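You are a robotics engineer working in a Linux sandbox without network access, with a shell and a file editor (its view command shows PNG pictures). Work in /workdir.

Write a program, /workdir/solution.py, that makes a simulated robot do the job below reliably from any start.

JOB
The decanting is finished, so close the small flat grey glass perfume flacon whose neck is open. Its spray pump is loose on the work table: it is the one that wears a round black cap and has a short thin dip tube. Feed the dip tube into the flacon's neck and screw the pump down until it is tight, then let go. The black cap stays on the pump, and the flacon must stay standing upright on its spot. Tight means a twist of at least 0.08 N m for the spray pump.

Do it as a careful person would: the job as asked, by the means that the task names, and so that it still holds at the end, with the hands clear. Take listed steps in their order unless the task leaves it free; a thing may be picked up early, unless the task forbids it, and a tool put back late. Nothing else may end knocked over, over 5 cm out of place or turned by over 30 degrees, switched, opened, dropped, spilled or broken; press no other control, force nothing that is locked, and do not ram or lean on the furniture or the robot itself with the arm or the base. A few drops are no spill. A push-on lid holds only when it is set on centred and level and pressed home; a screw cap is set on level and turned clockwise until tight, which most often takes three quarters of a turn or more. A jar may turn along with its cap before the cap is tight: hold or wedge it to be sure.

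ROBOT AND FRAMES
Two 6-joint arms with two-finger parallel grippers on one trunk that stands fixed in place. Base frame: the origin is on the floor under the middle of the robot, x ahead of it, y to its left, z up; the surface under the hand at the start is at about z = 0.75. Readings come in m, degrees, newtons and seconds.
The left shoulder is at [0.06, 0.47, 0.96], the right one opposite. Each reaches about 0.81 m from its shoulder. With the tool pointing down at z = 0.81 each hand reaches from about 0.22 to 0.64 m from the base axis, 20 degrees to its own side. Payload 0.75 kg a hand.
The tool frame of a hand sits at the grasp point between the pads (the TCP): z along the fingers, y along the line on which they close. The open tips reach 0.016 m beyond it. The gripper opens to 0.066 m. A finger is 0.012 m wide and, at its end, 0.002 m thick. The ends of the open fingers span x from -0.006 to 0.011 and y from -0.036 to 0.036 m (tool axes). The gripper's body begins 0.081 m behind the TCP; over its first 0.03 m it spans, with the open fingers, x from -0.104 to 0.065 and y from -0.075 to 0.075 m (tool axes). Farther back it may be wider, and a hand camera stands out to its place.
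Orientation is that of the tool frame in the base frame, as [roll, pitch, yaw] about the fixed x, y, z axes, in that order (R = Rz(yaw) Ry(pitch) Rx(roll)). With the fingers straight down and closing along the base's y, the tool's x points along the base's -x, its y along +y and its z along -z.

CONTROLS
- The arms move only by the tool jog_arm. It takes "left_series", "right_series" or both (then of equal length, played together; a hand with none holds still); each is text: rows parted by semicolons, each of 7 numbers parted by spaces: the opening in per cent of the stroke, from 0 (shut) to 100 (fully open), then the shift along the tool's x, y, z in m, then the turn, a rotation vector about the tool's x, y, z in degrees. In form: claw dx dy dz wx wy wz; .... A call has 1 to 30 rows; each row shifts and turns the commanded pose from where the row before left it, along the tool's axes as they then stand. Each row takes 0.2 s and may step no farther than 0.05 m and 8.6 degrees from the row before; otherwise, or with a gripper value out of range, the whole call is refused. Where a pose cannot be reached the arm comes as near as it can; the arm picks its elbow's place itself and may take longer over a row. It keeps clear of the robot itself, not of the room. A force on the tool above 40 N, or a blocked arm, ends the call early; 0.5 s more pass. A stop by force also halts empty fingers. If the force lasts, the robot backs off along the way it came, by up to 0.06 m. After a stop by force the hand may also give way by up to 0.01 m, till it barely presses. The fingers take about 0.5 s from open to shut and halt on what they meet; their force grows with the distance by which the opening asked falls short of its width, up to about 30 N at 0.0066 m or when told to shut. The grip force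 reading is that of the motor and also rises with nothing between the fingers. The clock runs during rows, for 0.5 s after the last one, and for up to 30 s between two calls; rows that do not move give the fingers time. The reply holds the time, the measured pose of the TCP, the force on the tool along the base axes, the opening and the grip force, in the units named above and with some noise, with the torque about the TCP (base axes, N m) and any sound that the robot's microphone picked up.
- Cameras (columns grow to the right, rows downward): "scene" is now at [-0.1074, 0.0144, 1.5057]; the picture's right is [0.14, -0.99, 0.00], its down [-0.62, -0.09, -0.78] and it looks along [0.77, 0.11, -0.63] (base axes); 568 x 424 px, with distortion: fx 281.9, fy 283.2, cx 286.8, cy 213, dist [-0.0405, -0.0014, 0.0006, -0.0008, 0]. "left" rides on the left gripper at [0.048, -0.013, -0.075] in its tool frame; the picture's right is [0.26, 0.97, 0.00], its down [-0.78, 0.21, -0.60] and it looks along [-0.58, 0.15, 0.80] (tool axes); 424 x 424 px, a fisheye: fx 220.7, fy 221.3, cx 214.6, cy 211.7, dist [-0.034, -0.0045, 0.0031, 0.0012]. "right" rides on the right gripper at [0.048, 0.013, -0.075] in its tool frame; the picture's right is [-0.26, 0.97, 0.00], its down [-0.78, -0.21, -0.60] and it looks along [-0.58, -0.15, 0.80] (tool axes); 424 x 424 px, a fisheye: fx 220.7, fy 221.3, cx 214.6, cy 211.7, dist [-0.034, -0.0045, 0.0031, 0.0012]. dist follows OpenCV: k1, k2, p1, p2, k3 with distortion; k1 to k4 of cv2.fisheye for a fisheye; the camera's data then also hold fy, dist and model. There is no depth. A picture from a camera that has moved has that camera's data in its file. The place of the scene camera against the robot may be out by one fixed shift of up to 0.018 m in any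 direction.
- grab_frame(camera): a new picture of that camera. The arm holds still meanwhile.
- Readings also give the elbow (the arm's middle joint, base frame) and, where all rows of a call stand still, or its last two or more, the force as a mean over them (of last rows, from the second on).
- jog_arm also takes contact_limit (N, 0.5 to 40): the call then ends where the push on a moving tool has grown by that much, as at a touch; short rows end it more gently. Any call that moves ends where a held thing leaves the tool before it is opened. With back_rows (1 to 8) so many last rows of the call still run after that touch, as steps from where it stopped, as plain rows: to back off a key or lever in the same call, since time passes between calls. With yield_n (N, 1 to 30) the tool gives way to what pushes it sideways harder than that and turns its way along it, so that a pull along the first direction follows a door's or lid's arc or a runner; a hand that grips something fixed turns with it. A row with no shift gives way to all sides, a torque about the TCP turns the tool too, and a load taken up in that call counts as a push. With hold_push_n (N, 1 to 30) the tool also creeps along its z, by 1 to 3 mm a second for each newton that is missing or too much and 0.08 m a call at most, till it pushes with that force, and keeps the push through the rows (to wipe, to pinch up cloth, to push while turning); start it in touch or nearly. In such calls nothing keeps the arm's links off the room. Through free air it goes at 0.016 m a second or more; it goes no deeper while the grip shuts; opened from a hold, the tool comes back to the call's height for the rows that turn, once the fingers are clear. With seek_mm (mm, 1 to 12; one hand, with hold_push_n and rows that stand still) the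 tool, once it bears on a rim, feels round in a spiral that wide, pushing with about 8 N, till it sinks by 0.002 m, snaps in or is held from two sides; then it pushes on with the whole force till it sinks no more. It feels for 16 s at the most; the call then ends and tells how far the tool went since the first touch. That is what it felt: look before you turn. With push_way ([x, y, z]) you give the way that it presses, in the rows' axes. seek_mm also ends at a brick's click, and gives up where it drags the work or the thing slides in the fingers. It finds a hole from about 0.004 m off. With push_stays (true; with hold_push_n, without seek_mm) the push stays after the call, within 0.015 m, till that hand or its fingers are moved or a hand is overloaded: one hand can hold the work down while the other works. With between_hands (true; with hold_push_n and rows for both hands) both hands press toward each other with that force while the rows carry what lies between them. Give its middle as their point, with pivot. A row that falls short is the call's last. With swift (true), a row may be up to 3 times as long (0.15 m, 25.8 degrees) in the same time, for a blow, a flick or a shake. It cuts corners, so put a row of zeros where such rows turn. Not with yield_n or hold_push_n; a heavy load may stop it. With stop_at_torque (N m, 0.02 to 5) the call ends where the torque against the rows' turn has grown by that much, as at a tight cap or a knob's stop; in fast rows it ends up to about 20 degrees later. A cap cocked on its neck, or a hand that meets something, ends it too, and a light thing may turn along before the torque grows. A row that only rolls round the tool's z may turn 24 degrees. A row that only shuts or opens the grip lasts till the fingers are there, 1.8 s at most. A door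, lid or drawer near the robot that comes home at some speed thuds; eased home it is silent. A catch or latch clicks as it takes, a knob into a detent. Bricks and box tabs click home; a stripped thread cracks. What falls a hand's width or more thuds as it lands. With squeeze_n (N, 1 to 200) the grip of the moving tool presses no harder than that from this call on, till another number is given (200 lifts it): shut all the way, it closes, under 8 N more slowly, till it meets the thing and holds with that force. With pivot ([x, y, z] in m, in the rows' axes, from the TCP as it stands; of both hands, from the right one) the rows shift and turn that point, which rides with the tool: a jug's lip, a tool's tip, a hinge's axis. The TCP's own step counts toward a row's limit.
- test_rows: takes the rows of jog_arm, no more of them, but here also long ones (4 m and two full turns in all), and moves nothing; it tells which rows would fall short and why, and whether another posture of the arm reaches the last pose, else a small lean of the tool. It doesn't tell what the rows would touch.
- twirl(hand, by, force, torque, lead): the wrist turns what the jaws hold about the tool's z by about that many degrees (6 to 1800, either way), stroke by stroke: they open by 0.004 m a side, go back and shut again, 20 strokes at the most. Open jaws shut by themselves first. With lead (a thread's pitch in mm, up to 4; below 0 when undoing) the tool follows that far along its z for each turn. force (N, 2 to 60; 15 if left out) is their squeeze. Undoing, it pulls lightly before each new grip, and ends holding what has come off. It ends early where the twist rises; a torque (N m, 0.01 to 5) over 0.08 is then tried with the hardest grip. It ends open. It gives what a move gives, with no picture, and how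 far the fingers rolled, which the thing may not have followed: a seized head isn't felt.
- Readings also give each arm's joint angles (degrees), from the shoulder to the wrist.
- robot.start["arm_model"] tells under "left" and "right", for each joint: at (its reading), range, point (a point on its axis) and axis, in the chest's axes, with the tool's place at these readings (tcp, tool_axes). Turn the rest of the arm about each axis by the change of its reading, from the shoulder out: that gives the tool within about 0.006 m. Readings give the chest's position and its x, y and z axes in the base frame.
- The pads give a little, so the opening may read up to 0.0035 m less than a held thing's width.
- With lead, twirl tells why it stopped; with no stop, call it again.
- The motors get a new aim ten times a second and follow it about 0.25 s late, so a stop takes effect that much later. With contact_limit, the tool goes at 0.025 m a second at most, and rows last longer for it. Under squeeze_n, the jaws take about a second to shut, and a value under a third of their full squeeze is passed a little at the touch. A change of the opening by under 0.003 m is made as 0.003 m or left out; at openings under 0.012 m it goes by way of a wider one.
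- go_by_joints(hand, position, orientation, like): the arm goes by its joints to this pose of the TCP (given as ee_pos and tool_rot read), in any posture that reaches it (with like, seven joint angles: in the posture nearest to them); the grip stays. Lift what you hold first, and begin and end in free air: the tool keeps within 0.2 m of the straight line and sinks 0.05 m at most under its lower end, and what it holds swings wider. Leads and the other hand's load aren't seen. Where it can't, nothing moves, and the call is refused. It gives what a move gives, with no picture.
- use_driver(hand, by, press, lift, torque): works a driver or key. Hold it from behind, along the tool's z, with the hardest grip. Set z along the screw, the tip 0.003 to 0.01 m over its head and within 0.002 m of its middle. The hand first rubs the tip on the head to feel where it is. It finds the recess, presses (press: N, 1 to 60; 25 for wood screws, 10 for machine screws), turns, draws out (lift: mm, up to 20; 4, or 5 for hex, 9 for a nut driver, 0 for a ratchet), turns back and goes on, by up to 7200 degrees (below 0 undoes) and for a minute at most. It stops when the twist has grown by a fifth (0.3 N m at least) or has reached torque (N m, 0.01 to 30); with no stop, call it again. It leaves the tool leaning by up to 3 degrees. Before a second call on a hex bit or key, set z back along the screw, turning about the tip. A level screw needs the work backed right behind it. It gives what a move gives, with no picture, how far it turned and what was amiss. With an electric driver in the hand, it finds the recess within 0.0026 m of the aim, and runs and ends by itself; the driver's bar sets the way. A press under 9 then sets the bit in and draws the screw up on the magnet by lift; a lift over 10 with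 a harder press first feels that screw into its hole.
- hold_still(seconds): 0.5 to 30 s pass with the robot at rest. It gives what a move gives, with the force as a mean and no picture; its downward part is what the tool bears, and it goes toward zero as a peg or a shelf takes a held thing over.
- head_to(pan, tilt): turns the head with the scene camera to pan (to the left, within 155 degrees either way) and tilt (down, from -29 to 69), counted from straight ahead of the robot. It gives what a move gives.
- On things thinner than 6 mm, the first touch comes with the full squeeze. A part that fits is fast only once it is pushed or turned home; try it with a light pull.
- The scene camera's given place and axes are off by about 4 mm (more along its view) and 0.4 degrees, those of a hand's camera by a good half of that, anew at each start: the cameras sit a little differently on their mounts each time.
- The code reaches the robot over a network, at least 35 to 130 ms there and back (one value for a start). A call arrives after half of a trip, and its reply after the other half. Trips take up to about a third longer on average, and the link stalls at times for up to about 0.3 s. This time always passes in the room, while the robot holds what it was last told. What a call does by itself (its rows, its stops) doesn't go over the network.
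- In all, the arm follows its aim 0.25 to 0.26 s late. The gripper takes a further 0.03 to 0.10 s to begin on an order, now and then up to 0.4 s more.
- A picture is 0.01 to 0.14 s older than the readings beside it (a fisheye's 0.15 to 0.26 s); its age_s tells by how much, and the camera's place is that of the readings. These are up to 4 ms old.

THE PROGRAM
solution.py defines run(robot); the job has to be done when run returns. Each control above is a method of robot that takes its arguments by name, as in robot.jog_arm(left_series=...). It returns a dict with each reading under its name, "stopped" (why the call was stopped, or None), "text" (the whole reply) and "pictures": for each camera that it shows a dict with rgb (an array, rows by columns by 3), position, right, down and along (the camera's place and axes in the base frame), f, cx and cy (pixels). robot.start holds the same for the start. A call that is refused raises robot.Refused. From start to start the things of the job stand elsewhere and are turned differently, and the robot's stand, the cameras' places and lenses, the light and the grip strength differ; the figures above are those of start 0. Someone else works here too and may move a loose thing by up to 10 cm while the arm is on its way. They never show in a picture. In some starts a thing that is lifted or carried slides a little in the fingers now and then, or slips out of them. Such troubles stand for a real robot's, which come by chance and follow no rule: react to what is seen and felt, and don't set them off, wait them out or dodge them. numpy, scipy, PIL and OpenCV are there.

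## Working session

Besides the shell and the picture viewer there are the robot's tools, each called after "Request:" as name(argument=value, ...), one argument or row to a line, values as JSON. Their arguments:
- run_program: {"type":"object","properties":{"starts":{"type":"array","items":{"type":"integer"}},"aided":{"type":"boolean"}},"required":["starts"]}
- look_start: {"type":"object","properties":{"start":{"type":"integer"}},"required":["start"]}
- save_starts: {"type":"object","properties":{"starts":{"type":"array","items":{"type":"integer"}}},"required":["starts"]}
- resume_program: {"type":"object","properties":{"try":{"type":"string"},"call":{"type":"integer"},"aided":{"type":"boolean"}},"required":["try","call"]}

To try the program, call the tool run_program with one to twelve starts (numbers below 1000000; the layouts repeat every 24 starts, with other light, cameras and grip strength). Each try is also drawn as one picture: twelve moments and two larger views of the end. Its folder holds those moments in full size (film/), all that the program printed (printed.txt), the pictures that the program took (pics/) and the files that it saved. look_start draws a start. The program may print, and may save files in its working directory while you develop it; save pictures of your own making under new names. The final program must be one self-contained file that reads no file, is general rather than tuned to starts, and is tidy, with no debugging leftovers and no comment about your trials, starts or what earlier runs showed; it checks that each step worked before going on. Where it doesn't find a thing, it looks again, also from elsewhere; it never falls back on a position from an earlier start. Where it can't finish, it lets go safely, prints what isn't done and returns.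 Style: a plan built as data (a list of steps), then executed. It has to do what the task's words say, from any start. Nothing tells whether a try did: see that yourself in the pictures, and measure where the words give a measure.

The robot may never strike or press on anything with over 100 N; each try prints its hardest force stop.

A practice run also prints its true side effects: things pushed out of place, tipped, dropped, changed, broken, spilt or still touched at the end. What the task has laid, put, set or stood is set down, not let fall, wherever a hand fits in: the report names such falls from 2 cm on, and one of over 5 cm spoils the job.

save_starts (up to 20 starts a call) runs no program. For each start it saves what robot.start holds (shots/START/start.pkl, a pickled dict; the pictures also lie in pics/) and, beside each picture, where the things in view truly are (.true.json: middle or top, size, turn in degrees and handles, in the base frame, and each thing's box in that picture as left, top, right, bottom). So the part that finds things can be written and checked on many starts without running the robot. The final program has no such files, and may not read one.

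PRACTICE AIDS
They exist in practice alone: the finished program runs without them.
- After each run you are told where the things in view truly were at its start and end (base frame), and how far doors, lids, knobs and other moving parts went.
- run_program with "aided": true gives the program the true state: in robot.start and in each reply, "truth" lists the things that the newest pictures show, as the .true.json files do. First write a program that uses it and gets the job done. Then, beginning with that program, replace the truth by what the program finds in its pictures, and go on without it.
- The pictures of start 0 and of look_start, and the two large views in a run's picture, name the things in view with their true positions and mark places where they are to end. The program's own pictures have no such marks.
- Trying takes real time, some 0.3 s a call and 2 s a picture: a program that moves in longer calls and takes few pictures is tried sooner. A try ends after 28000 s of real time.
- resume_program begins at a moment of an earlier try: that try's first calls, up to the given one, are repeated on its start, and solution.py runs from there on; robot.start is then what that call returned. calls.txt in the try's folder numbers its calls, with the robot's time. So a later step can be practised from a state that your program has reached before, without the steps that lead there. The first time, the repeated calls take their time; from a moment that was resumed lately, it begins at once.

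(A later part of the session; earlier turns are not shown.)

View /workdir/m.png

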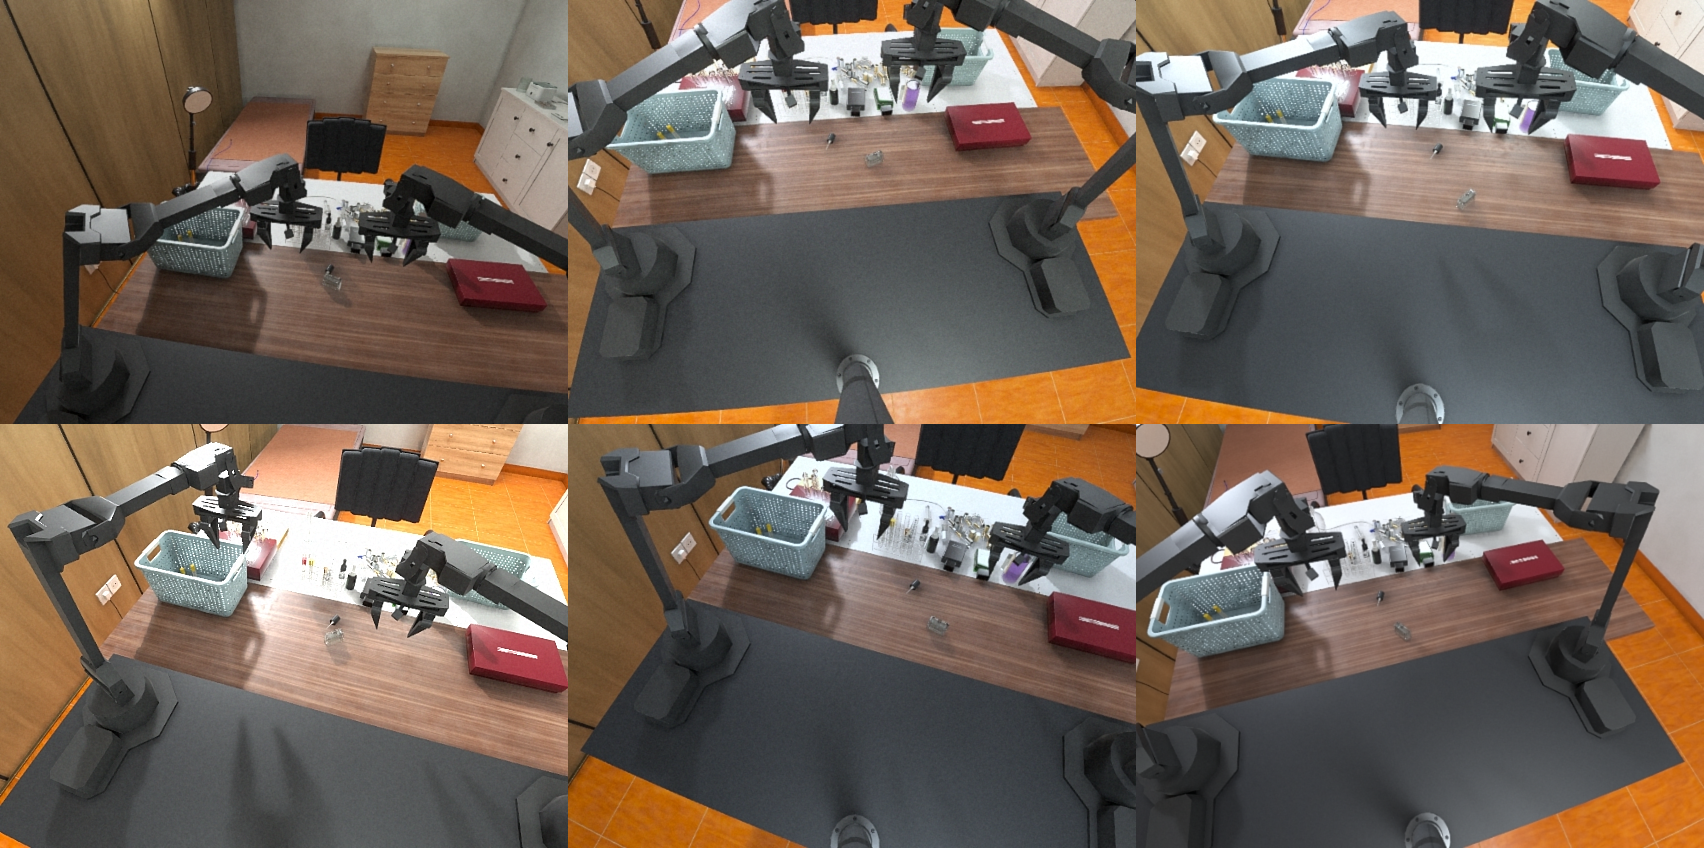

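```bash
cd /workdir; cat > lib0.py <<'E'
import numpy as np, pickle
from scipy.spatial.transform import Rotation as Rot
def Rm(rpy): return Rot.from_euler('xyz',rpy,degrees=True).as_matrix()
def rpy(R): return Rot.from_matrix(R).as_euler('xyz',degrees=True)
def frame(z,y):
    z=np.array(z,float); z/=np.linalg.norm(z); y=np.array(y,float); y-=z*(y@z); y/=np.linalg.norm(y)
    return np.column_stack([np.cross(y,z),y,z])
def lean(az,t,flip=False):
    a=np.radians(az); t=np.radians(t)
    z=[np.cos(a)*np.sin(t),np.sin(a)*np.sin(t),-np.cos(t)]
    y=np.array([-np.sin(a),np.cos(a),0])*(-1 if flip else 1)
    return frame(z,y)
def rows(p0,R0,p1,R1,claw,step=0.03,ang=7,still=0):
    rv=Rot.from_matrix(R0.T@R1).as_rotvec()
    n=int(max(1,np.ceil(np.linalg.norm(p1-p0)/step),np.ceil(np.degrees(np.linalg.norm(rv))/ang)))
    out=[];R=R0
    for i in range(n):
        d=R.T@(p1-p0)/n
        out.append(' '.join('%.5f'%v for v in [claw,*d,*np.degrees(rv/n)]))
        R=R@Rot.from_rotvec(rv/n).as_matrix()
    out+=['%.1f 0 0 0 0 0 0'%claw]*still
    return out
E
cat lib0.py > solution.py; cat >> solution.py <<'E'
def run(robot):
    s=robot.start
    cmd={h:(np.array(s[h+'_ee_pos']),Rm(s[h+'_tool_rot'])) for h in ('left','right')}
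    def mv(h,p,R,claw=100):
        p=np.array(p,float)
        rr=rows(*cmd[h],p,R,claw)
        for i in range(0,len(rr),30):
            r=robot.jog_arm(**{h+'_series':';'.join(rr[i:i+30])})
        cmd[h]=(p,R)
        print(h,'t',r['time'],'err',np.round(np.array(r[h+'_ee_pos'])-p,4),np.round(Rot.from_matrix(Rm(r[h+'_tool_rot'])@R.T).as_rotvec(degrees=True),1),r[h+'_ft_force'],r['stopped'],list(r['pictures']))
        return r
    r=mv('right',[0.27,-0.14,0.86],lean(30,10))
    print(r['text'])
    r=robot.grab_frame(camera='right'); print(r['text'], r.keys())
    r=mv('right',[0.31,-0.10,0.82],lean(30,10))
    r=robot.grab_frame(camera='right')
    r=mv('right',[0.31,-0.10,0.82],lean(30,10))
    r=mv('right',[0.31,-0.10,0.82],lean(30,10))
    r=mv('right',[0.33,-0.07,0.87],lean(30,10))
    r=mv('right',[0.44,-0.02,0.86],lean(50,20))
    r=robot.grab_frame(camera='right')
    r=mv('right',[0.46,0.0,0.80],lean(50,20))
    r=robot.grab_frame(camera='right')
    r=mv('right',[0.40,-0.15,0.92],lean(0,0))
    r=mv('left',[0.40,0.10,0.95],lean(-90,90))
    r=robot.grab_frame(camera='left')
    r=robot.grab_frame(camera='right')
    r=robot.grab_frame(camera='scene')
    r=mv('left',[0.36,0.10,0.95],lean(-90,90,True))
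    r=robot.grab_frame(camera='left')
    r=robot.grab_frame(camera='scene')
    print(robot.test_rows(left_series='100 0 0 0.3 0 0 0'))
E
```

```text
(no output)
```

Request:
run_program(
  starts=[9],
  aided=true,
)

```text
start 9: the program ran to its end; ended at 17 s after 20 calls; force stops 0; side effects: none; picture: runs/003_start9/film.png
truly, at the start (base frame, m): small perfume flacon middle [0.336, -0.07, 0.776], turned -104.0 degrees; toner cap middle [0.601, -0.264, 0.918], turned 178.0 degrees; toner bottle middle [0.601, -0.264, 0.835], turned 178.0 degrees; flacon cap middle [0.579, -0.179, 0.764], turned 93.0 degrees; round flacon cap middle [0.474, 0.02, 0.76], turned -114.0 degrees; sample cap middle [0.633, -0.239, 0.815], turned 90.0 degrees; flacon cap middle [0.583, -0.071, 0.764], turned 84.0 degrees; white-capped sample tube middle [0.633, -0.239, 0.781], turned 90.0 degrees; wide sample cap middle [0.658, -0.26, 0.813], turned 90.0 degrees; green perfume flacon middle [0.631, -0.176, 0.764], turned 93.0 degrees; black perfume flacon middle [0.636, -0.077, 0.764], turned 84.0 degrees; dropper cap middle [0.646, -0.001, 0.806], turned 125.0 degrees; test tube middle [0.596, 0.067, 0.832], turned 90.0 degrees; test tube middle [0.602, 0.142, 0.832], turned 90.0 degrees; test tube middle [0.6, 0.117, 0.832], turned 90.0 degrees; test tube middle [0.603, 0.167, 0.832], turned 90.0 degrees
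truly, at the end (base frame, m): small perfume flacon middle [0.336, -0.07, 0.776], turned -104.0 degrees; spray pump middle [0.451, 0.03, 0.76], turned -114.0 degrees; round flacon cap middle [0.474, 0.02, 0.76], turned -114.0 degrees; toner cap middle [0.601, -0.264, 0.918], turned 178.0 degrees; flacon cap middle [0.579, -0.179, 0.764], turned 93.0 degrees; test tube middle [0.598, 0.092, 0.832], turned 90.0 degrees; test tube middle [0.596, 0.067, 0.832], turned 90.0 degrees; test tube middle [0.6, 0.117, 0.832], turned 90.0 degrees; test tube middle [0.602, 0.142, 0.832], turned 90.0 degrees; flacon cap middle [0.583, -0.071, 0.764], turned 84.0 degrees; toner bottle middle [0.601, -0.264, 0.835], turned 178.0 degrees; test tube middle [0.603, 0.167, 0.832], turned 90.0 degrees; sample cap middle [0.633, -0.239, 0.815], turned 90.0 degrees; test tube rack middle [0.613, 0.104, 0.786], turned 86.0 degrees; green perfume flacon middle [0.631, -0.176, 0.764], turned 93.0 degrees; sample cap middle [0.642, -0.261, 0.814], turned 90.0 degrees
 None []
left t 16.6 err [ 0.0364 -0.0009  0.0026] [ -0.  151.4  -0.3] [6.8, -2.9, 0.1] None []
{'stopped': None, 'text': 'every row is in reach', 'every row is in reach': '', 'truth': [{'name': 'small perfume flacon', 'centre': [0.336, -0.07, 0.776], 'size': [0.054, 0.023, 0.052], 'yaw': -104.0, 'tilt': 0, 'foot_top_z': [0.75, 0.802]}, {'name': 'spray pump', 'centre': [0.451, 0.03, 0.76], 'size': [0.013, 0.013, 0.044], 'yaw': -114.0, 'tilt': 90, 'foot_top_z': [0.752, 0.769]}, {'name': 'round flacon cap', 'centre': [0.474, 0.02, 0.76], 'size': [0.022, 0.022, 0.028], 'yaw': -114.0, 'tilt': 90, 'foot_top_z': [0.747, 0.774]}, {'name': 'toner cap', 'centre': [0.601, -0.264, 0.918], 'size': [0.028, 0.028, 0.022], 'yaw': 178.0, 'tilt':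 0, 'foot_top_z': [0.907, 0.929]}, {'name': 'flacon cap', 'centre': [0.579, -0.179, 0.764], 'size': [0.038, 0.023, 0.029], 'yaw': 93.0, 'tilt': 90, 'foot_top_z': [0.753, 0.776]}, {'name': 'test tube', 'centre': [0.598, 0.092, 0.832], 'size': [0.015, 0.015, 0.15], 'yaw': 90.0, 'tilt': 0, 'foot_top_z': [0.757, 0.907]}, {'name': 'test tube', 'centre': [0.596, 0.067, 0.832], 'size': [0.015, 0.015, 0.15], 'yaw': 90.0, 'tilt': 0, 'foot_top_z': [0.757, 0.907]}, {'name': 'test tube', 'centre': [0.6, 0.117, 0.832], 'size': [0.015, 0.015, 0.15], 'yaw': 90.0, 'tilt': 0, 'foot_top_z': [0.757, 0.907]}, {'name': 'test tube', 'centre': [0.602, 0.142, 0.832], 'size': [0.015, 0.015, 0.15], 'yaw': 90.0, 'tilt': 0, 'foot_top_z': [0.757, 0.907]}, {'name': 'flacon cap', 'centre': [0.583, -0.071, 0.764], 'size': [0.033, 0.023, 0.029], 'yaw': 84.0, 'tilt': 90, 'foot_top_z': [0.753, 0.776]}, {'name': 'toner bottle', 'centre': [0.601, -0.264, 0.835], 'size': [0.049, 0.049, 0.17], 'yaw': 178.0, 'tilt': 0, 'foot_top_z': [0.75, 0.92]}, {'name': 'test tube', 'centre': [0.603, 0.167, 0.832], 'size': [0.015, 0.015, 0.15], 'yaw': 90.0, 'tilt': 0, 'foot_top_z': [0.757, 0.907]}, {'name': 'sample cap', 'centre': [0.633, -0.239, 0.815], 'size': [0.013, 0.013, 0.02], 'yaw': 90.0, 'tilt': 0, 'foot_top_z': [0.805, 0.825]}, {'name': 'test tube rack', 'centre': [0.613, 0.104, 0.786], 'size': [0.169, 0.07, 0.072], 'yaw': 86.0, 'tilt': 0, 'foot_top_z': [0.75, 0.822]}, {'name': 'green perfume flacon', 'centre': [0.631, -0.176, 0.764], 'size': [0.058, 0.029, 0.09], 'yaw': 93.0, 'tilt': 90, 'foot_top_z': [0.75, 0.779]}, {'name': 'sample cap', 'centre': [0.642, -0.261, 0.814], 'size': [0.013, 0.013, 0.02], 'yaw': 90.0, 'tilt': 0, 'foot_top_z': [0.804, 0.824]}], 'pictures': {}}
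```

```bash
cd /workdir; ls runs/003_start9 runs/003_start9/pics; cut -c1-250 runs/003_start9/printed.txt | head -70; cut -c1-150 runs/003_start9/calls.txt | head -5
cat > mont.py <<'E'
import sys,glob
from PIL import Image
def mont(files,cols=3,scale=1.0,out='m.png',crop=None):
    ims=[Image.open(f).convert('RGB') if isinstance(f,str) else Image.fromarray(f) for f in files]
    if crop: ims=[i.crop(crop) for i in ims]
    ims=[i.resize((int(i.width*scale),int(i.height*scale)),Image.LANCZOS) for i in ims]
    w=max(i.width for i in ims);h=max(i.height for i in ims)
    W=Image.new('RGB',(w*min(cols,len(ims)),h*((len(ims)+cols-1)//cols)))
    for k,i in enumerate(ims): W.paste(i,(w*(k%cols),h*(k//cols)))
    W.save(out)
if __name__=='__main__':
    mont(sys.argv[3:],int(sys.argv[1]),float(sys.argv[2]))
E
python3 mont.py 3 1.2 $(ls runs/003_start9/pics/*.png | tail -9)
```

```text
runs/003_start9:
calls.txt
film
film.png
pics
printed.txt
solution.py

runs/003_start9/pics:
000_left.json
000_left.png
000_right.json
000_right.png
000_scene.json
000_scene.png
002_right.json
002_right.png
004_right.json
004_right.png
010_right.json
010_right.png
012_right.json
012_right.png
016_left.json
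016_left.png
017_right.json
017_right.png
018_scene.json
018_scene.png
020_left.json
020_left.png
021_scene.json
021_scene.png
right t 1.8 err [ 0.004  -0.0008 -0.0022] [-0.5  0.3 -0.6] [6.3, 10.8, -1.5] None []
time: 1.8
left_ee_pos: [0.3214, 0.1499, 1.0651]
left_tool_rot: [179.4, -0.3, 179.9]
left_ft_force: [-2.6, 4.4, -2.9]
left_ft_torque: [-0.25, -0.05, 0.04]
left_gripper_width: 0.0659
left_grip_force: 0.0
left_joint angles: [50.8, 11.2, 0.0, 74.6, -0.1, 94.9, 50.7]
left_elbow: [0.1341, 0.3801, 1.243]
right_ee_pos: [0.274, -0.1408, 0.8578]
right_tool_rot: [-179.7, 9.5, -150.5]
right_ft_force: [6.3, 10.8, -1.5]
right_ft_torque: [-0.2, 0.17, -0.08]
right_gripper_width: 0.0659
right_grip_force: 0.1
right_joint angles: [59.5, 13.3, 0.0, 114.4, -7.2, 44.4, 34.8]
right_elbow: [0.1241, -0.3609, 1.238]
right joints allow a turn about the tool's z of: [140.0, -210.0]
chest position: [-0.0, -0.0001, 0.9602]
chest axes: [[1.0, 0.0, 0.0], [0.0, 1.0, 0.0], [0.0, 0.0, 1.0]]
head pan, tilt: [17.7, 60.6]
taken dict_keys(['stopped', 'text', 'taken', 'truth', 'pictures'])
right t 3.0 err [-0.0014 -0.0032  0.0042] [-0.2 -0.2  0. ] [-8.6, -12.4, 2.6] None []
right t 3.8 err [-0.0005 -0.0027  0.0037] [-0.2 -0.3  0. ] [-8.5, -12.0, 3.4] None []
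right t 4.5 err [-0.0003 -0.0025  0.0039] [-0.2 -0.3  0. ] [-8.0, -11.7, 3.2] None []
right t 5.7 err [-0.001  -0.0021  0.0032] [ 0.1 -0.4  0.1] [-9.5, -14.4, 0.4] None []
right t 7.3 err [-0.0024 -0.0017  0.0024] [-0.4 -0.2 -0. ] [-14.6, -16.9, 0.0] None []
right t 8.5 err [-0.0022 -0.0017  0.0024] [-0.4  0.2  0.2] [-16.3, -16.7, 3.0] None []
right t 10.7 err [ 0.0002  0.0023 -0.0095] [-0.7  0.2  0.4] [14.9, 14.7, -1.5] None []
left t 14.8 err [-0.0024 -0.0007  0.0038] [-0.   0.6  0.1] [-12.0, 3.9, 4.9] None []
left t 16.6 err [ 0.0364 -0.0009  0.0026] [ -0.  151.4  -0.3] [6.8, -2.9, 0.1] None []
{'stopped': None, 'text': 'every row is in reach', 'every row is in reach': '', 'truth': [{'name': 'small perfume flacon', 'centre': [0.336, -0.07, 0.776], 'size': [0.054, 0.023, 0.052], 'yaw': -104.0, 'tilt': 0, 'foot_top_z': [0.75, 0.802]}, {'name'
1 1.8 s jog_arm
2 1.8 s grab_frame
3 3.0 s jog_arm
4 3.0 s grab_frame
5 3.8 s jog_arm
```

View /workdir/m.png

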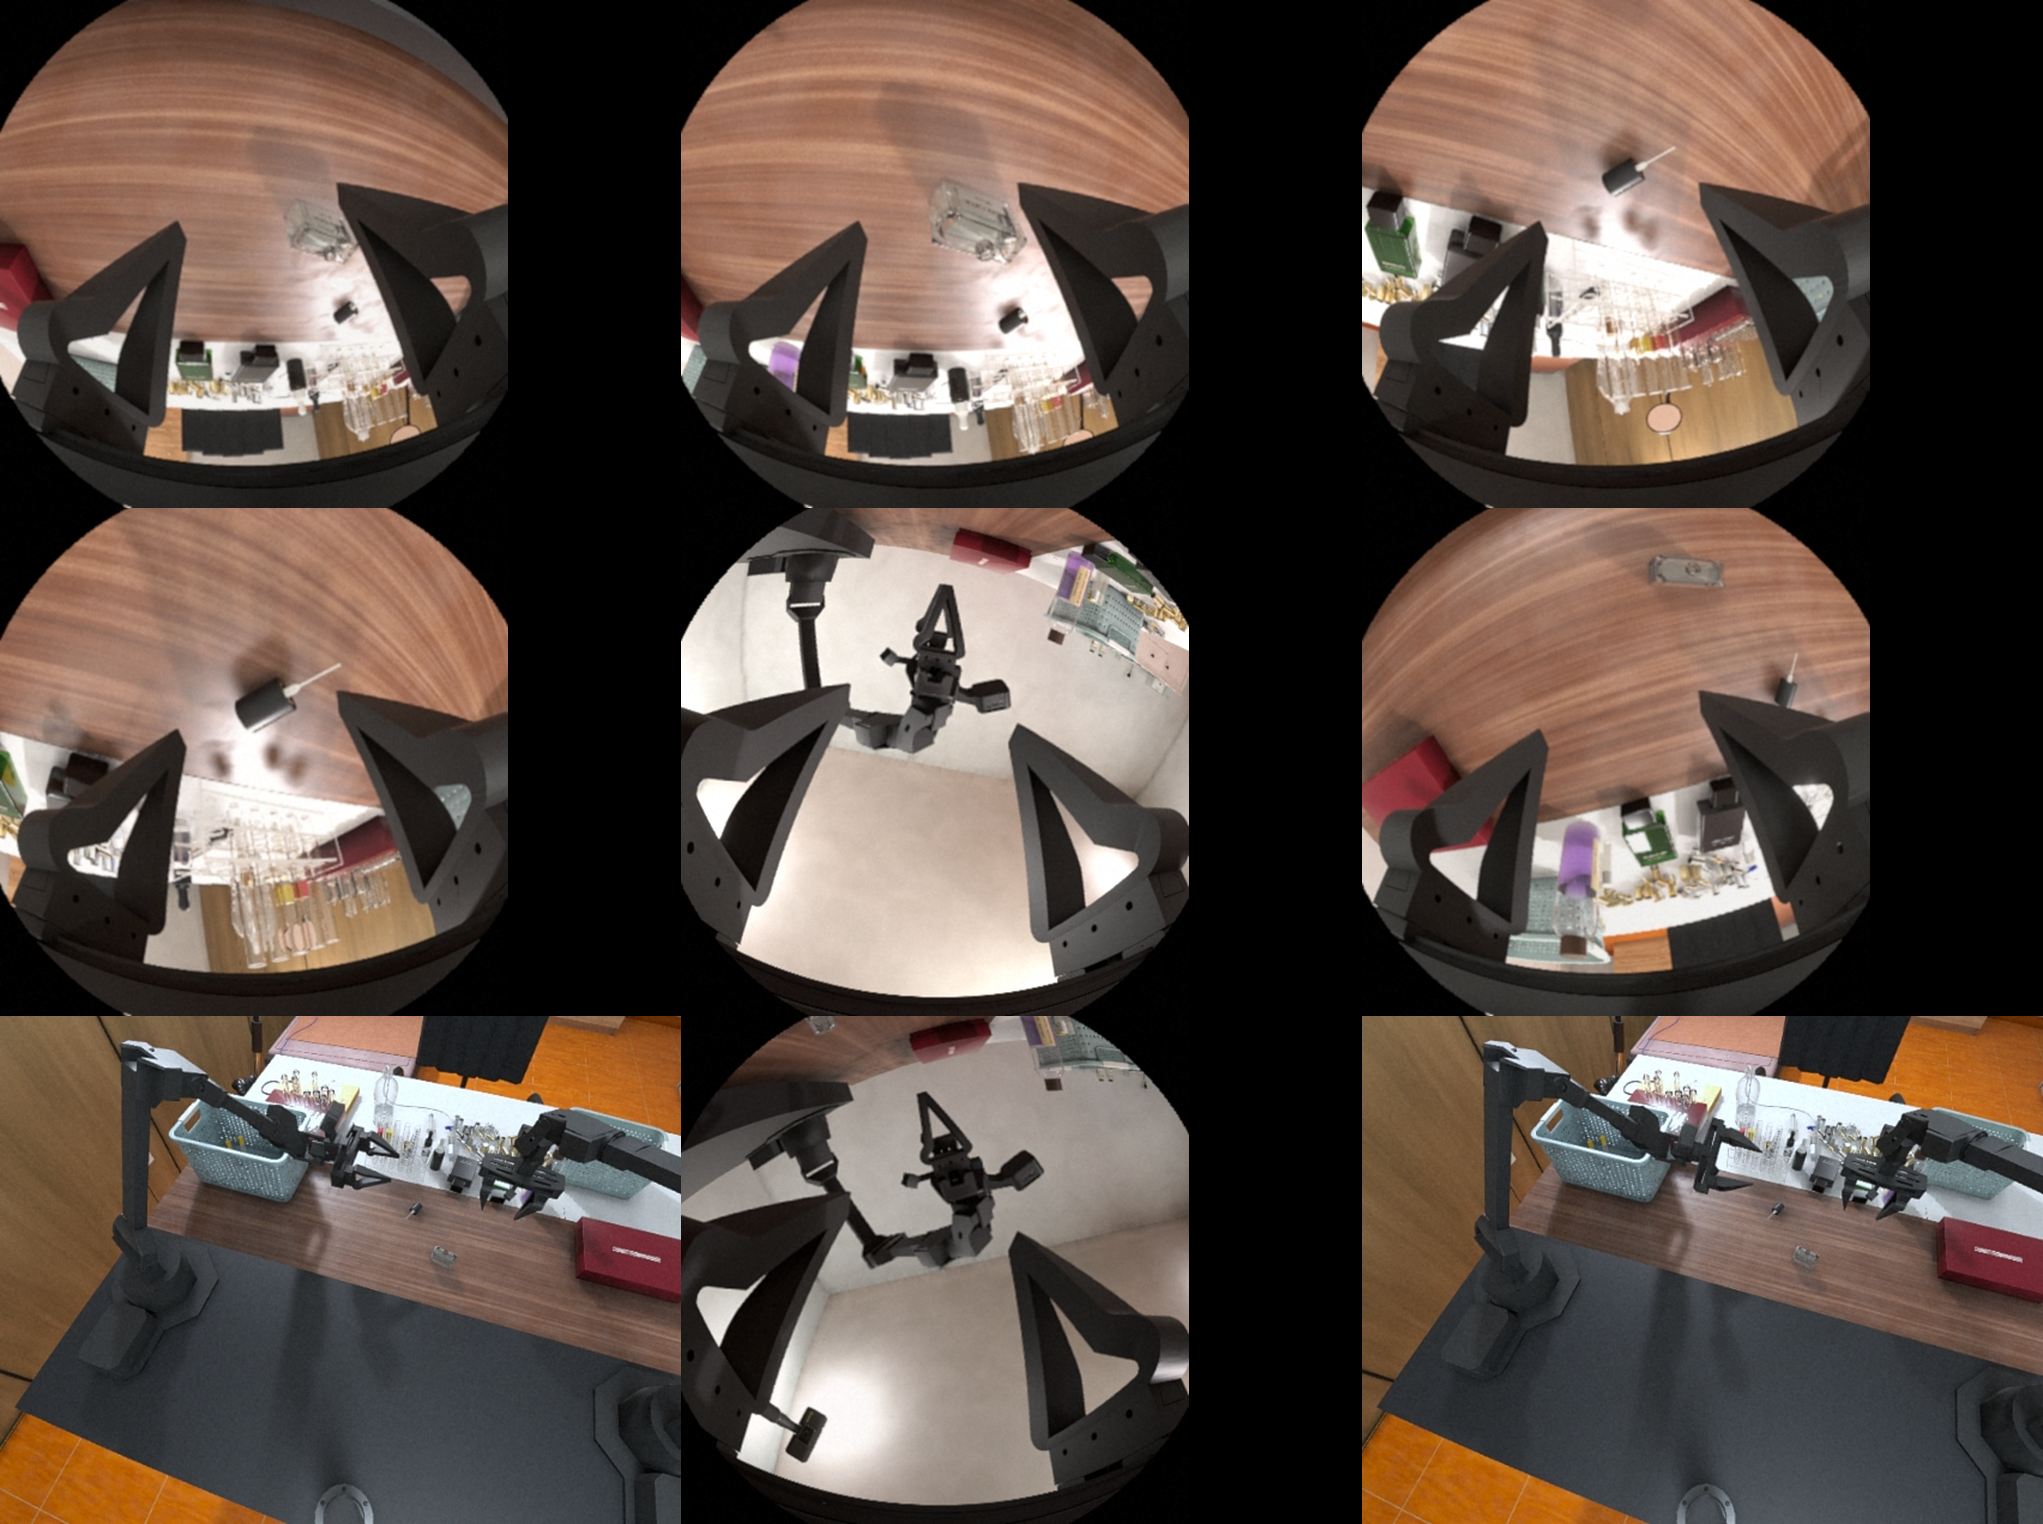

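```bash
cd /workdir; python3 -c "
from PIL import Image
d='runs/003_start9/pics/'
a=Image.open(d+'004_right.png').crop((190,130,310,250)).resize((600,600),Image.BICUBIC)
b=Image.open(d+'012_right.png').crop((180,100,300,220)).resize((600,600),Image.BICUBIC)
c=Image.open(d+'016_left.png').crop((140,55,290,205)).resize((600,600),Image.BICUBIC)
W=Image.new('RGB',(1800,600))
for k,i in enumerate([a,b,c]): W.paste(i,(600*k,0))
W.save('m.png')"
```

```text
(no output)
```

View /workdir/m.png

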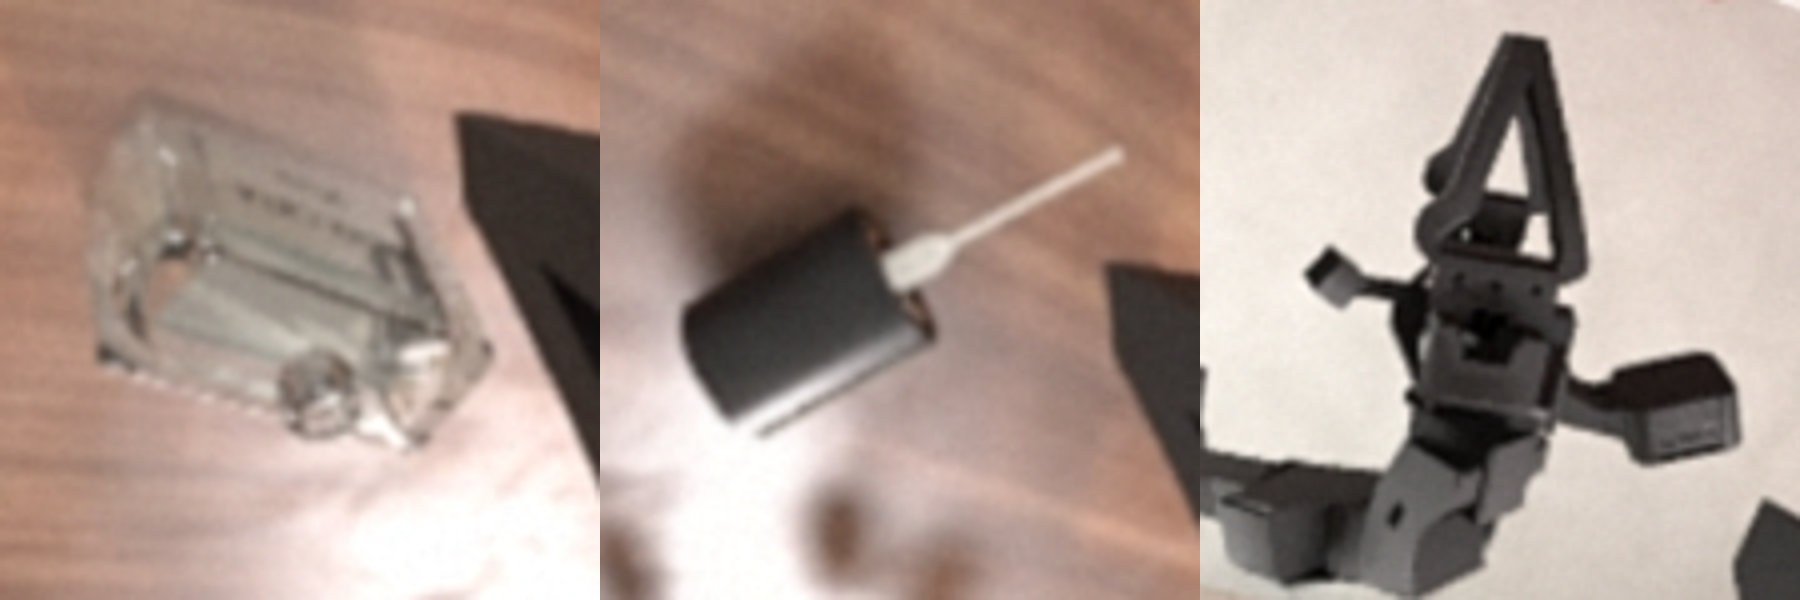

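```bash
cd /workdir; cat > cam.py <<'E'
import numpy as np, json, cv2
from PIL import Image
from scipy.spatial.transform import Rotation as Rot
class Cam:
    def __init__(s,d,rgb=None):
        s.d=d; s.p=np.array(d['position'],float)
        R=np.column_stack([d['right'],d['down'],d['along']]); u,_,v=np.linalg.svd(R); s.R=u@v
        s.rgb=rgb if rgb is not None else d.get('rgb'); s.fish=d['model']=='fisheye'
        s.K=np.array([[d['f'],0,d['cx']],[0,d['fy'],d['cy']],[0,0,1]]); s.D=np.array(d['dist'],float)
    def proj(s,P):
        P=np.asarray(P,float); c=(P-s.p)@s.R; x,y,z=c[...,0],c[...,1],c[...,2]; k=s.D
        if s.fish:
            r=np.hypot(x,y)+1e-12; t=np.arctan2(r,z); t2=t*t
            g=t*(1+t2*(k[0]+t2*(k[1]+t2*(k[2]+t2*k[3]))))/r; u,v=x*g,y*g
        else:
            x=x/z;y=y/z;r2=x*x+y*y;g=1+r2*(k[0]+r2*(k[1]+r2*k[4]))
            u=x*g+2*k[2]*x*y+k[3]*(r2+2*x*x); v=y*g+k[2]*(r2+2*y*y)+2*k[3]*x*y
        return np.stack([u*s.K[0,0]+s.K[0,2],v*s.K[1,1]+s.K[1,2]],-1)
    def ray(s,uv):
        uv=np.asarray(uv,float); sh=uv.shape[:-1]; q=uv.reshape(-1,2)
        if s.fish:
            x=(q[:,0]-s.K[0,2])/s.K[0,0]; y=(q[:,1]-s.K[1,2])/s.K[1,1]; r=np.hypot(x,y)+1e-12; t=r.copy(); k=s.D
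            for _ in range(8):
                t2=t*t; t=r/(1+t2*(k[0]+t2*(k[1]+t2*(k[2]+t2*k[3]))))
            d=np.column_stack([x/r*np.sin(t),y/r*np.sin(t),np.cos(t)])
        else:
            n=cv2.undistortPoints(q[:,None],s.K,s.D)[:,0]; d=np.column_stack([n,np.ones(len(n))]); d/=np.linalg.norm(d,axis=1)[:,None]
        return (d@s.R.T).reshape(*sh,3)
    def plane(s,uv,z):
        d=s.ray(uv); return s.p+d*((z-s.p[2])/d[...,2])[...,None]
def load(path):
    path=path.replace('.png','')
    return Cam(json.load(open(path+'.json')),np.array(Image.open(path+'.png').convert('RGB')))
E
python3 - <<'E'
from cam import *
from scipy.optimize import least_squares
import itertools
np.set_printoptions(precision=1,suppress=True)
for i in range(0,24):
  out=[]
  for c in ['left','right','scene']:
    C=load(f'shots/{i}/pics/000_{c}'); T=json.load(open(f'shots/{i}/pics/000_{c}.true.json'))['things']
    E=[]
    for t in T:
        if 'box' in t and t['name'] in('small perfume flacon','round flacon cap','flacon cap','toner cap'):
            b=t['box']; uv=np.array([b[0]+b[2],b[1]+b[3]])/2
            d=C.ray(uv); e=np.array(t['centre'])-C.p; L=np.linalg.norm(e); e/=L
            E.append((d-e)*L*1000)
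    out.append(np.median(E,0) if E else None)
  print(i,*out)
E
```

```text
0 [-23.7 -11.1  -6.6] [-15.8  12.6 -16.2] [ -1.1 -10.1   2.1]
1 [ 7.5 -7.5  5. ] [15.   3.7 13.1] [-8.5 -2.2 -7.8]
2 [-1.8  4.9 -1.8] [-15.8   6.4 -13.6] [-3.1 11.6 -2.5]
3 [-9.9  6.  -7.3] [-3.7  9.  -2.3] [-4.6  9.  -4.2]
4 [ 5.  -6.4  6.3] [-0.8  6.1  3.1] [  0.5 -11.3  -0. ]
5 [-18.7 -27.5  11.1] [ 1.4 14.9  3. ] [-0.5 -5.6  0.7]
6 [-8.7 -0.6 -3.2] [-12.9  18.2 -15.3] [ 2.3 -2.   2.2]
7 None [-3.  20.  -2.8] [ 1.2 13.5 -0.4]
8 [ 9.7  8.9 -1.9] [ 5.4 -8.5  1.7] [ 5.2 -9.1  4.5]
9 [ 7.4 -2.3  2.6] [ 7.1 -6.7  0.2] [4.  4.2 2.5]
10 [ 5.1 26.1 -1.7] [ 2.6 15.5  3.2] [-3.9  0.2 -3.7]
11 [-4.6 -3.9  0.6] [  6.1 -12.1   6.7] [-5.5 -5.8 -4.4]
12 [ 9.  23.  -1.8] [15.  40.9 15.4] [0.6 3.9 0.2]
13 [-2.8  4.8 -4.6] [-13.   11.1  -7.6] [-1.5 -6.  -0.2]
14 [-9.8 -7.1 -0.3] [-24.5  -5.9 -16.5] [-4.2  8.  -3.9]
15 [-17.9   3.2 -10.8] [-12.1  20.9 -10.8] [11.3  4.5 10. ]
16 [ -7.4 -19.7  13.3] [-7.1 12.2 -7.1] [ -4.7 -14.7  -3.5]
17 [11.5 -9.7  6.7] [-0.6 11.4 -0.1] [-4.4  4.2 -3.1]
18 [ 2.7  7.5 -2. ] [-9.   9.2 -5.8] [ 7.4 18.4  4.5]
19 [ 1.1 21.1 -9.8] [4.2 2.  2.8] [ 0.   4.7 -0.6]
20 [-13.4 -19.2  -4.1] [23.  23.4 16.7] [ -4.1 -11.9  -0.9]
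21 [ 9.8 11.1 -3.1] [ 10.2 -20.4   8.6] [-7.7 -4.1 -5.8]
22 [-7.8 10.5 -9.1] [11.5  8.1 11.1] [-11.   -1.1  -8. ]
23 [-12.9   3.4  -7.6] [-12.2 -12.  -13.1] [-2.9 -5.6 -2.4]
```

```bash
cd /workdir; mkdir -p dev; cat > dev/base.py <<'E'
import numpy as np, cv2, pickle
from scipy.spatial.transform import Rotation as Rot
from scipy.optimize import least_squares
np.set_printoptions(precision=4,suppress=True,linewidth=160)
UP=np.array([0,0,1.])
def Rm(rpy): return Rot.from_euler('xyz',rpy,degrees=True).as_matrix()
def rpy(R): return Rot.from_matrix(R).as_euler('xyz',degrees=True)
def rv(v): return Rot.from_rotvec(v,degrees=True).as_matrix()
def lg(R): return Rot.from_matrix(R).as_rotvec(degrees=True)
def unit(v): v=np.array(v,float); return v/np.linalg.norm(v)
def hd(a): return np.array([np.cos(np.radians(a)),np.sin(np.radians(a)),0])
def frame(z,y):
    z=unit(z); y=unit(np.array(y,float)-z*(np.array(y,float)@z))
    return np.column_stack([np.cross(y,z),y,z])
def lean(az,t,flip=False):
    "fingers point towards azimuth az, t degrees off the vertical; camera below unless flip"
    z=hd(az)*np.sin(np.radians(t))-UP*np.cos(np.radians(t))
    return frame(z,hd(az+90)*(-1 if flip else 1))
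class Arm:
    def __init__(s,robot,h,state):
        s.robot=robot; s.h=h; s.state=state; s.claw=100.*min(1,state['r'][h+'_gripper_width']/0.066)
    @property
    def p(s): return np.array(s.state['r'][s.h+'_ee_pos'])
    @property
    def R(s): return Rm(s.state['r'][s.h+'_tool_rot'])
    def get(s,k): return np.array(s.state['r'][s.h+'_'+k])
    def rows(s,d,w,step=0.03,ang=7):
        "d: base shift, w: base rotation vector"
        n=int(max(1,np.ceil(np.linalg.norm(d)/step),np.ceil(np.linalg.norm(w)/ang)))
        R=s.R; wt=R.T@w/n; out=[]
        for i in range(n):
            out.append(' '.join('%.5f'%v for v in [s.claw,*(R.T@d/n),*wt])); R=R@rv(wt)
        return out
    def play(s,rows,still=1,**kw):
        rows=rows+['%.2f 0 0 0 0 0 0'%s.claw]*still
        for i in range(0,len(rows),30):
            r=s.state['r']=s.robot.jog_arm(**{s.h+'_series':';'.join(rows[i:i+30])},**kw)
            if r['stopped']: print('  stopped',r['stopped']); break
        return r
    def shift(s,d,w=(0,0,0),step=0.03,ang=7,**kw):
        return s.play(s.rows(np.array(d,float),np.array(w,float),step,ang),**kw)
    def to(s,p,R=None,tol=None,**kw):
        R=s.R if R is None else R; p=np.array(p,float)
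        for i in range(8):
            r=s.shift(p-s.p,lg(R@s.R.T),**kw)
            if tol is None or r['stopped'] or np.linalg.norm(p-s.p)<tol: break
        return r
    def grip(s,w,**kw):
        s.claw=100*w/0.066
        return s.play([],still=3,**kw)
    def look(s):
        r=s.robot.grab_frame(camera=s.h); s.state['truth']=r.get('truth'); return Cam(r['pictures'][s.h])
def truth(state,name):
    for t in state['truth']:
        if t['name']==name: return t
E
sed -n '/^class Cam/,/^def load/p' cam.py | head -n -1 >> dev/base.py
cat dev/base.py > solution.py; cat >> solution.py <<'E'
def run(robot):
    st={'r':robot.start}; L=Arm(robot,'left',st); A=Arm(robot,'right',st)
    p=np.array([0.38,-0.18,0.83]); R=lean(45,30)
    A.to(p,R)
    for i in range(5):
        print('conv',(A.p-p)*1000,lg(A.R@R.T),A.get('ft_force')); A.to(p,R)
    for d in [(1,0,0),(-1,0,0),(0,1,0),(0,-1,0),(0,0,-1),(0,0,1)]:
        p0=A.p; o=[]
        for i in range(7):
            A.shift(np.array(d)*0.0015,still=0); o.append(np.round((A.p-p0)*1000,1).tolist())
        print(d,o,A.get('ft_force'))
    A.to([0.38,-0.18,0.785],lean(45,0),tol=0.001)
    print(A.p,A.get('ft_force'))
    for i in range(14):
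        A.shift([0,0,-0.002]); print(A.p,A.get('ft_force'),A.get('ft_torque'))
    A.look()
    A.shift([0,0,0.03]); print(A.p,A.get('ft_force'))
    r=A.shift([0,0,-0.04],contact_limit=4,step=0.004); print(A.p,A.get('ft_force'),r['text'][:300])
    A.shift([0,0,0.0]); print(A.p,A.get('ft_force'))
    A.shift([0,0,0.01]); print(A.p,A.get('ft_force'))
    A.to([0.36,-0.03,0.90],lean(0,0))
    L.to([0.36,0.12,0.86],lean(-90,50),tol=0.002)
    for d in (0.06,0.08,0.10,0.12,0.14,0.16,0.2):
        t=robot.test_rows(left_series=';'.join(L.rows(np.array([0,-d,0]),np.zeros(3)))); print(d,t['text'])
E
```

```text
(no output)
```

Request:
run_program(
  starts=[9],
)

```text
start 9: the program ran to its end; ended at 68 s after 79 calls; force stops 0; side effects: none; picture: runs/004_start9/film.png
truly, at the start (base frame, m): small perfume flacon middle [0.336, -0.07, 0.776], turned -104.0 degrees; toner cap middle [0.601, -0.264, 0.918], turned 178.0 degrees; toner bottle middle [0.601, -0.264, 0.835], turned 178.0 degrees; flacon cap middle [0.579, -0.179, 0.764], turned 93.0 degrees; round flacon cap middle [0.474, 0.02, 0.76], turned -114.0 degrees; sample cap middle [0.633, -0.239, 0.815], turned 90.0 degrees; flacon cap middle [0.583, -0.071, 0.764], turned 84.0 degrees; white-capped sample tube middle [0.633, -0.239, 0.781], turned 90.0 degrees; wide sample cap middle [0.658, -0.26, 0.813], turned 90.0 degrees; green perfume flacon middle [0.631, -0.176, 0.764], turned 93.0 degrees; black perfume flacon middle [0.636, -0.077, 0.764], turned 84.0 degrees; dropper cap middle [0.646, -0.001, 0.806], turned 125.0 degrees; test tube middle [0.596, 0.067, 0.832], turned 90.0 degrees; test tube middle [0.602, 0.142, 0.832], turned 90.0 degrees; test tube middle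 [0.6, 0.117, 0.832], turned 90.0 degrees; test tube middle [0.603, 0.167, 0.832], turned 90.0 degrees
truly, at the end (base frame, m): small perfume flacon middle [0.336, -0.07, 0.776], turned -104.0 degrees; spray pump middle [0.451, 0.03, 0.76], turned -114.0 degrees; round flacon cap middle [0.474, 0.02, 0.76], turned -114.0 degrees; test tube middle [0.598, 0.092, 0.832], turned 90.0 degrees; test tube middle [0.6, 0.117, 0.832], turned 90.0 degrees; test tube middle [0.596, 0.067, 0.832], turned 90.0 degrees; test tube middle [0.602, 0.142, 0.832], turned 90.0 degrees; test tube middle [0.603, 0.167, 0.832], turned 90.0 degrees; test tube rack middle [0.613, 0.104, 0.786], turned 86.0 degrees; wide sample cap middle [0.627, 0.09, 0.82], turned 90.0 degrees; flacon cap middle [0.583, -0.071, 0.764], turned 84.0 degrees; dropper cap middle [0.646, -0.001, 0.806], turned 125.0 degrees; flacon cap middle [0.579, -0.179, 0.764], turned 93.0 degrees; dropper cap middle [0.666, 0.034, 0.804], turned 120.0 degrees; dropper bottle middle [0.646, -0.001, 0.785], turned 125.0 degrees; black perfume flacon middle [0.636, -0.077, 0.764], turned 84.0 degrees
truly, parts that move: silver button slides from 0 (shut) to 3 (open) mm: -0 at the start, -0 to -0 on the way, -0 at the end
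.9], [-2.6, 7.7, 2.2]] [ -9.3 -10.8   1.2]
(0, -1, 0) [[0.1, 0.5, 0.3], [0.2, 0.8, 0.3], [1.0, -0.2, 0.4], [1.8, -1.3, 0.2], [1.6, -2.9, -0.4], [1.0, -4.2, -1.7], [1.8, -5.3, -1.6]] [ 5.9  7.1 -1.4]
(0, 0, -1) [[0.6, -0.3, 0.2], [0.2, -0.8, -0.5], [0.7, -0.7, -0.4], [1.2, -0.3, 0.1], [1.8, 0.1, 0.1], [1.3, 0.2, -1.6], [1.7, 0.0, -2.8]] [3.  3.3 6.3]
(0, 0, 1) [[-0.3, -0.2, -0.9], [-0.5, -0.4, -1.1], [-0.9, -1.1, -1.4], [-1.6, -2.0, -2.3], [-2.4, -2.3, -2.7], [-3.3, -2.7, -3.2], [-3.9, -3.6, -3.6]] [ 2.8  3.2 -7.8]
[ 0.3803 -0.1805  0.7844] [-12.6 -11.1   2.8]
[ 0.3802 -0.1802  0.7824] [-11.7 -11.6   3.6] [-0.05 -0.05  0.05]
[ 0.38   -0.1803  0.781 ] [-9.5 -8.5  5. ] [-0.31  0.25  0.02]
[ 0.3804 -0.1801  0.779 ] [-8.2 -8.6  4.4] [-0.31  0.18  0.06]
[ 0.3805 -0.1797  0.7771] [-8.4 -8.4  5.6] [-0.33  0.17  0.03]
[ 0.3806 -0.1797  0.7754] [-8.3 -7.1  5.1] [-0.29  0.19  0.05]
[ 0.3813 -0.179   0.7743] [-3.6 -5.2  5. ] [-0.3   0.2   0.04]
[ 0.3812 -0.1789  0.7721] [-4.8 -5.5  4.7] [-0.27  0.19  0.05]
[ 0.3818 -0.1782  0.7701] [-4.1 -4.2  5.4] [-0.25  0.22  0.02]
[ 0.3821 -0.1781  0.7678] [-2.7 -4.6  6. ] [-0.22  0.25  0.  ]
[ 0.3822 -0.1778  0.7668] [-2.9 -3.7  5.6] [-0.26  0.2   0.01]
[ 0.3822 -0.1779  0.7659] [-1.7 -1.4  7.9] [-0.37  0.22 -0.11]
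[ 0.3824 -0.1778  0.7658] [-3.1 -3.2 11.2] [-0.52  0.21 -0.17]
[ 0.3826 -0.1778  0.7657] [-0.8 -1.8 15.9] [-0.75  0.17 -0.26]
[ 0.3827 -0.1777  0.7657] [-4.6 -5.6 19.6] [-0.83  0.14 -0.28]
[ 0.3774 -0.1818  0.7722] [ 4.6  4.5 -8.4]
  stopped stopped in row 5 (right hand): the force on the tool changed by as much as was asked; the commanded pose now lies on the row's line, as far along as the tool got
[ 0.381  -0.1786  0.7721] [ 0.6 -0.5 -2.4] time: 58.6
left_ee_pos: [0.3214, 0.1495, 1.0654]
left_tool_rot: [179.3, -0.3, 179.9]
left_ft_force: [0.4, 0.1, 1.1]
left_ft_torque: [0.01, 0.01, -0.01]
left_gripper_width: 0.0659
left_grip_force: 0.0
left_joint angles: [50.9, 11.3, 0.0, 74.5, -0.2, 95.0, 50.7]
left_elbow: [0.134, 0.3791, 1.243]
righ
[ 0.3809 -0.1786  0.7722] [ 0.1 -0.4 -1.8]
[ 0.3776 -0.1816  0.7722] [ 3.   3.6 -8.3]
0.06 every row is in reach
0.08 every row is in reach
0.1 every row is in reach
0.12 every row is in reach
0.14 every row is in reach
0.16 every row is in reach
0.2 left hand would fall short: row 7 (row 7: the arm would meet the other arm; short by 0.027 m and 0.0 degrees; no clear posture reaches the last pose from here; it does with the tool turned by [-15.0, 0.0, 0.0] degrees about the base axes)
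```

```bash
cd /workdir; head -11 runs/004_start9/printed.txt | cut -c1-260
```

```text
conv [2.7 3.9 8.2] [ 0.6881 -0.4431  0.2012] [2.6 2.6 5.9]
conv [ 0.8 -1.  -0.2] [ 0.0987 -0.4664 -0.3509] [2.3 1.5 6.9]
conv [-2.8 -2.2 -2.6] [-0.5667  0.5647  0.2   ] [-6.  -4.7  2.3]
conv [-1.2 -1.2 -1.5] [-0.2641  0.0184  0.1003] [-7.9 -6.2  3.2]
conv [-1.2  0.4 -0.8] [0.0515 0.1933 0.2998] [-9.  -6.6  1. ]
(1, 0, 0) [[1.0, 0.0, 0.6], [2.4, -0.5, 1.1], [4.3, 0.0, 0.9], [5.9, -0.7, 1.4], [7.1, -0.5, 0.9], [9.1, -1.0, 1.3], [10.4, -0.4, 1.5]] [-12.1  -7.2   3. ]
(-1, 0, 0) [[0.3, 0.0, -0.3], [0.5, -0.2, -0.3], [0.0, 0.2, -0.4], [-1.1, 1.0, -0.5], [-2.8, 0.9, -1.7], [-4.9, 1.2, -2.8], [-7.0, 0.7, -4.3]] [ 9.9  4.9 -1.6]
(0, 1, 0) [[-0.5, 0.3, -0.1], [-1.1, 1.6, 0.1], [-1.3, 2.1, 0.2], [-2.1, 2.8, 0.2], [-2.5, 3.7, 0.5], [-2.7, 5.1, 0.9], [-2.6, 7.7, 2.2]] [ -9.3 -10.8   1.2]
(0, -1, 0) [[0.1, 0.5, 0.3], [0.2, 0.8, 0.3], [1.0, -0.2, 0.4], [1.8, -1.3, 0.2], [1.6, -2.9, -0.4], [1.0, -4.2, -1.7], [1.8, -5.3, -1.6]] [ 5.9  7.1 -1.4]
(0, 0, -1) [[0.6, -0.3, 0.2], [0.2, -0.8, -0.5], [0.7, -0.7, -0.4], [1.2, -0.3, 0.1], [1.8, 0.1, 0.1], [1.3, 0.2, -1.6], [1.7, 0.0, -2.8]] [3.  3.3 6.3]
(0, 0, 1) [[-0.3, -0.2, -0.9], [-0.5, -0.4, -1.1], [-0.9, -1.1, -1.4], [-1.6, -2.0, -2.3], [-2.4, -2.3, -2.7], [-3.3, -2.7, -3.2], [-3.9, -3.6, -3.6]] [ 2.8  3.2 -7.8]
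```

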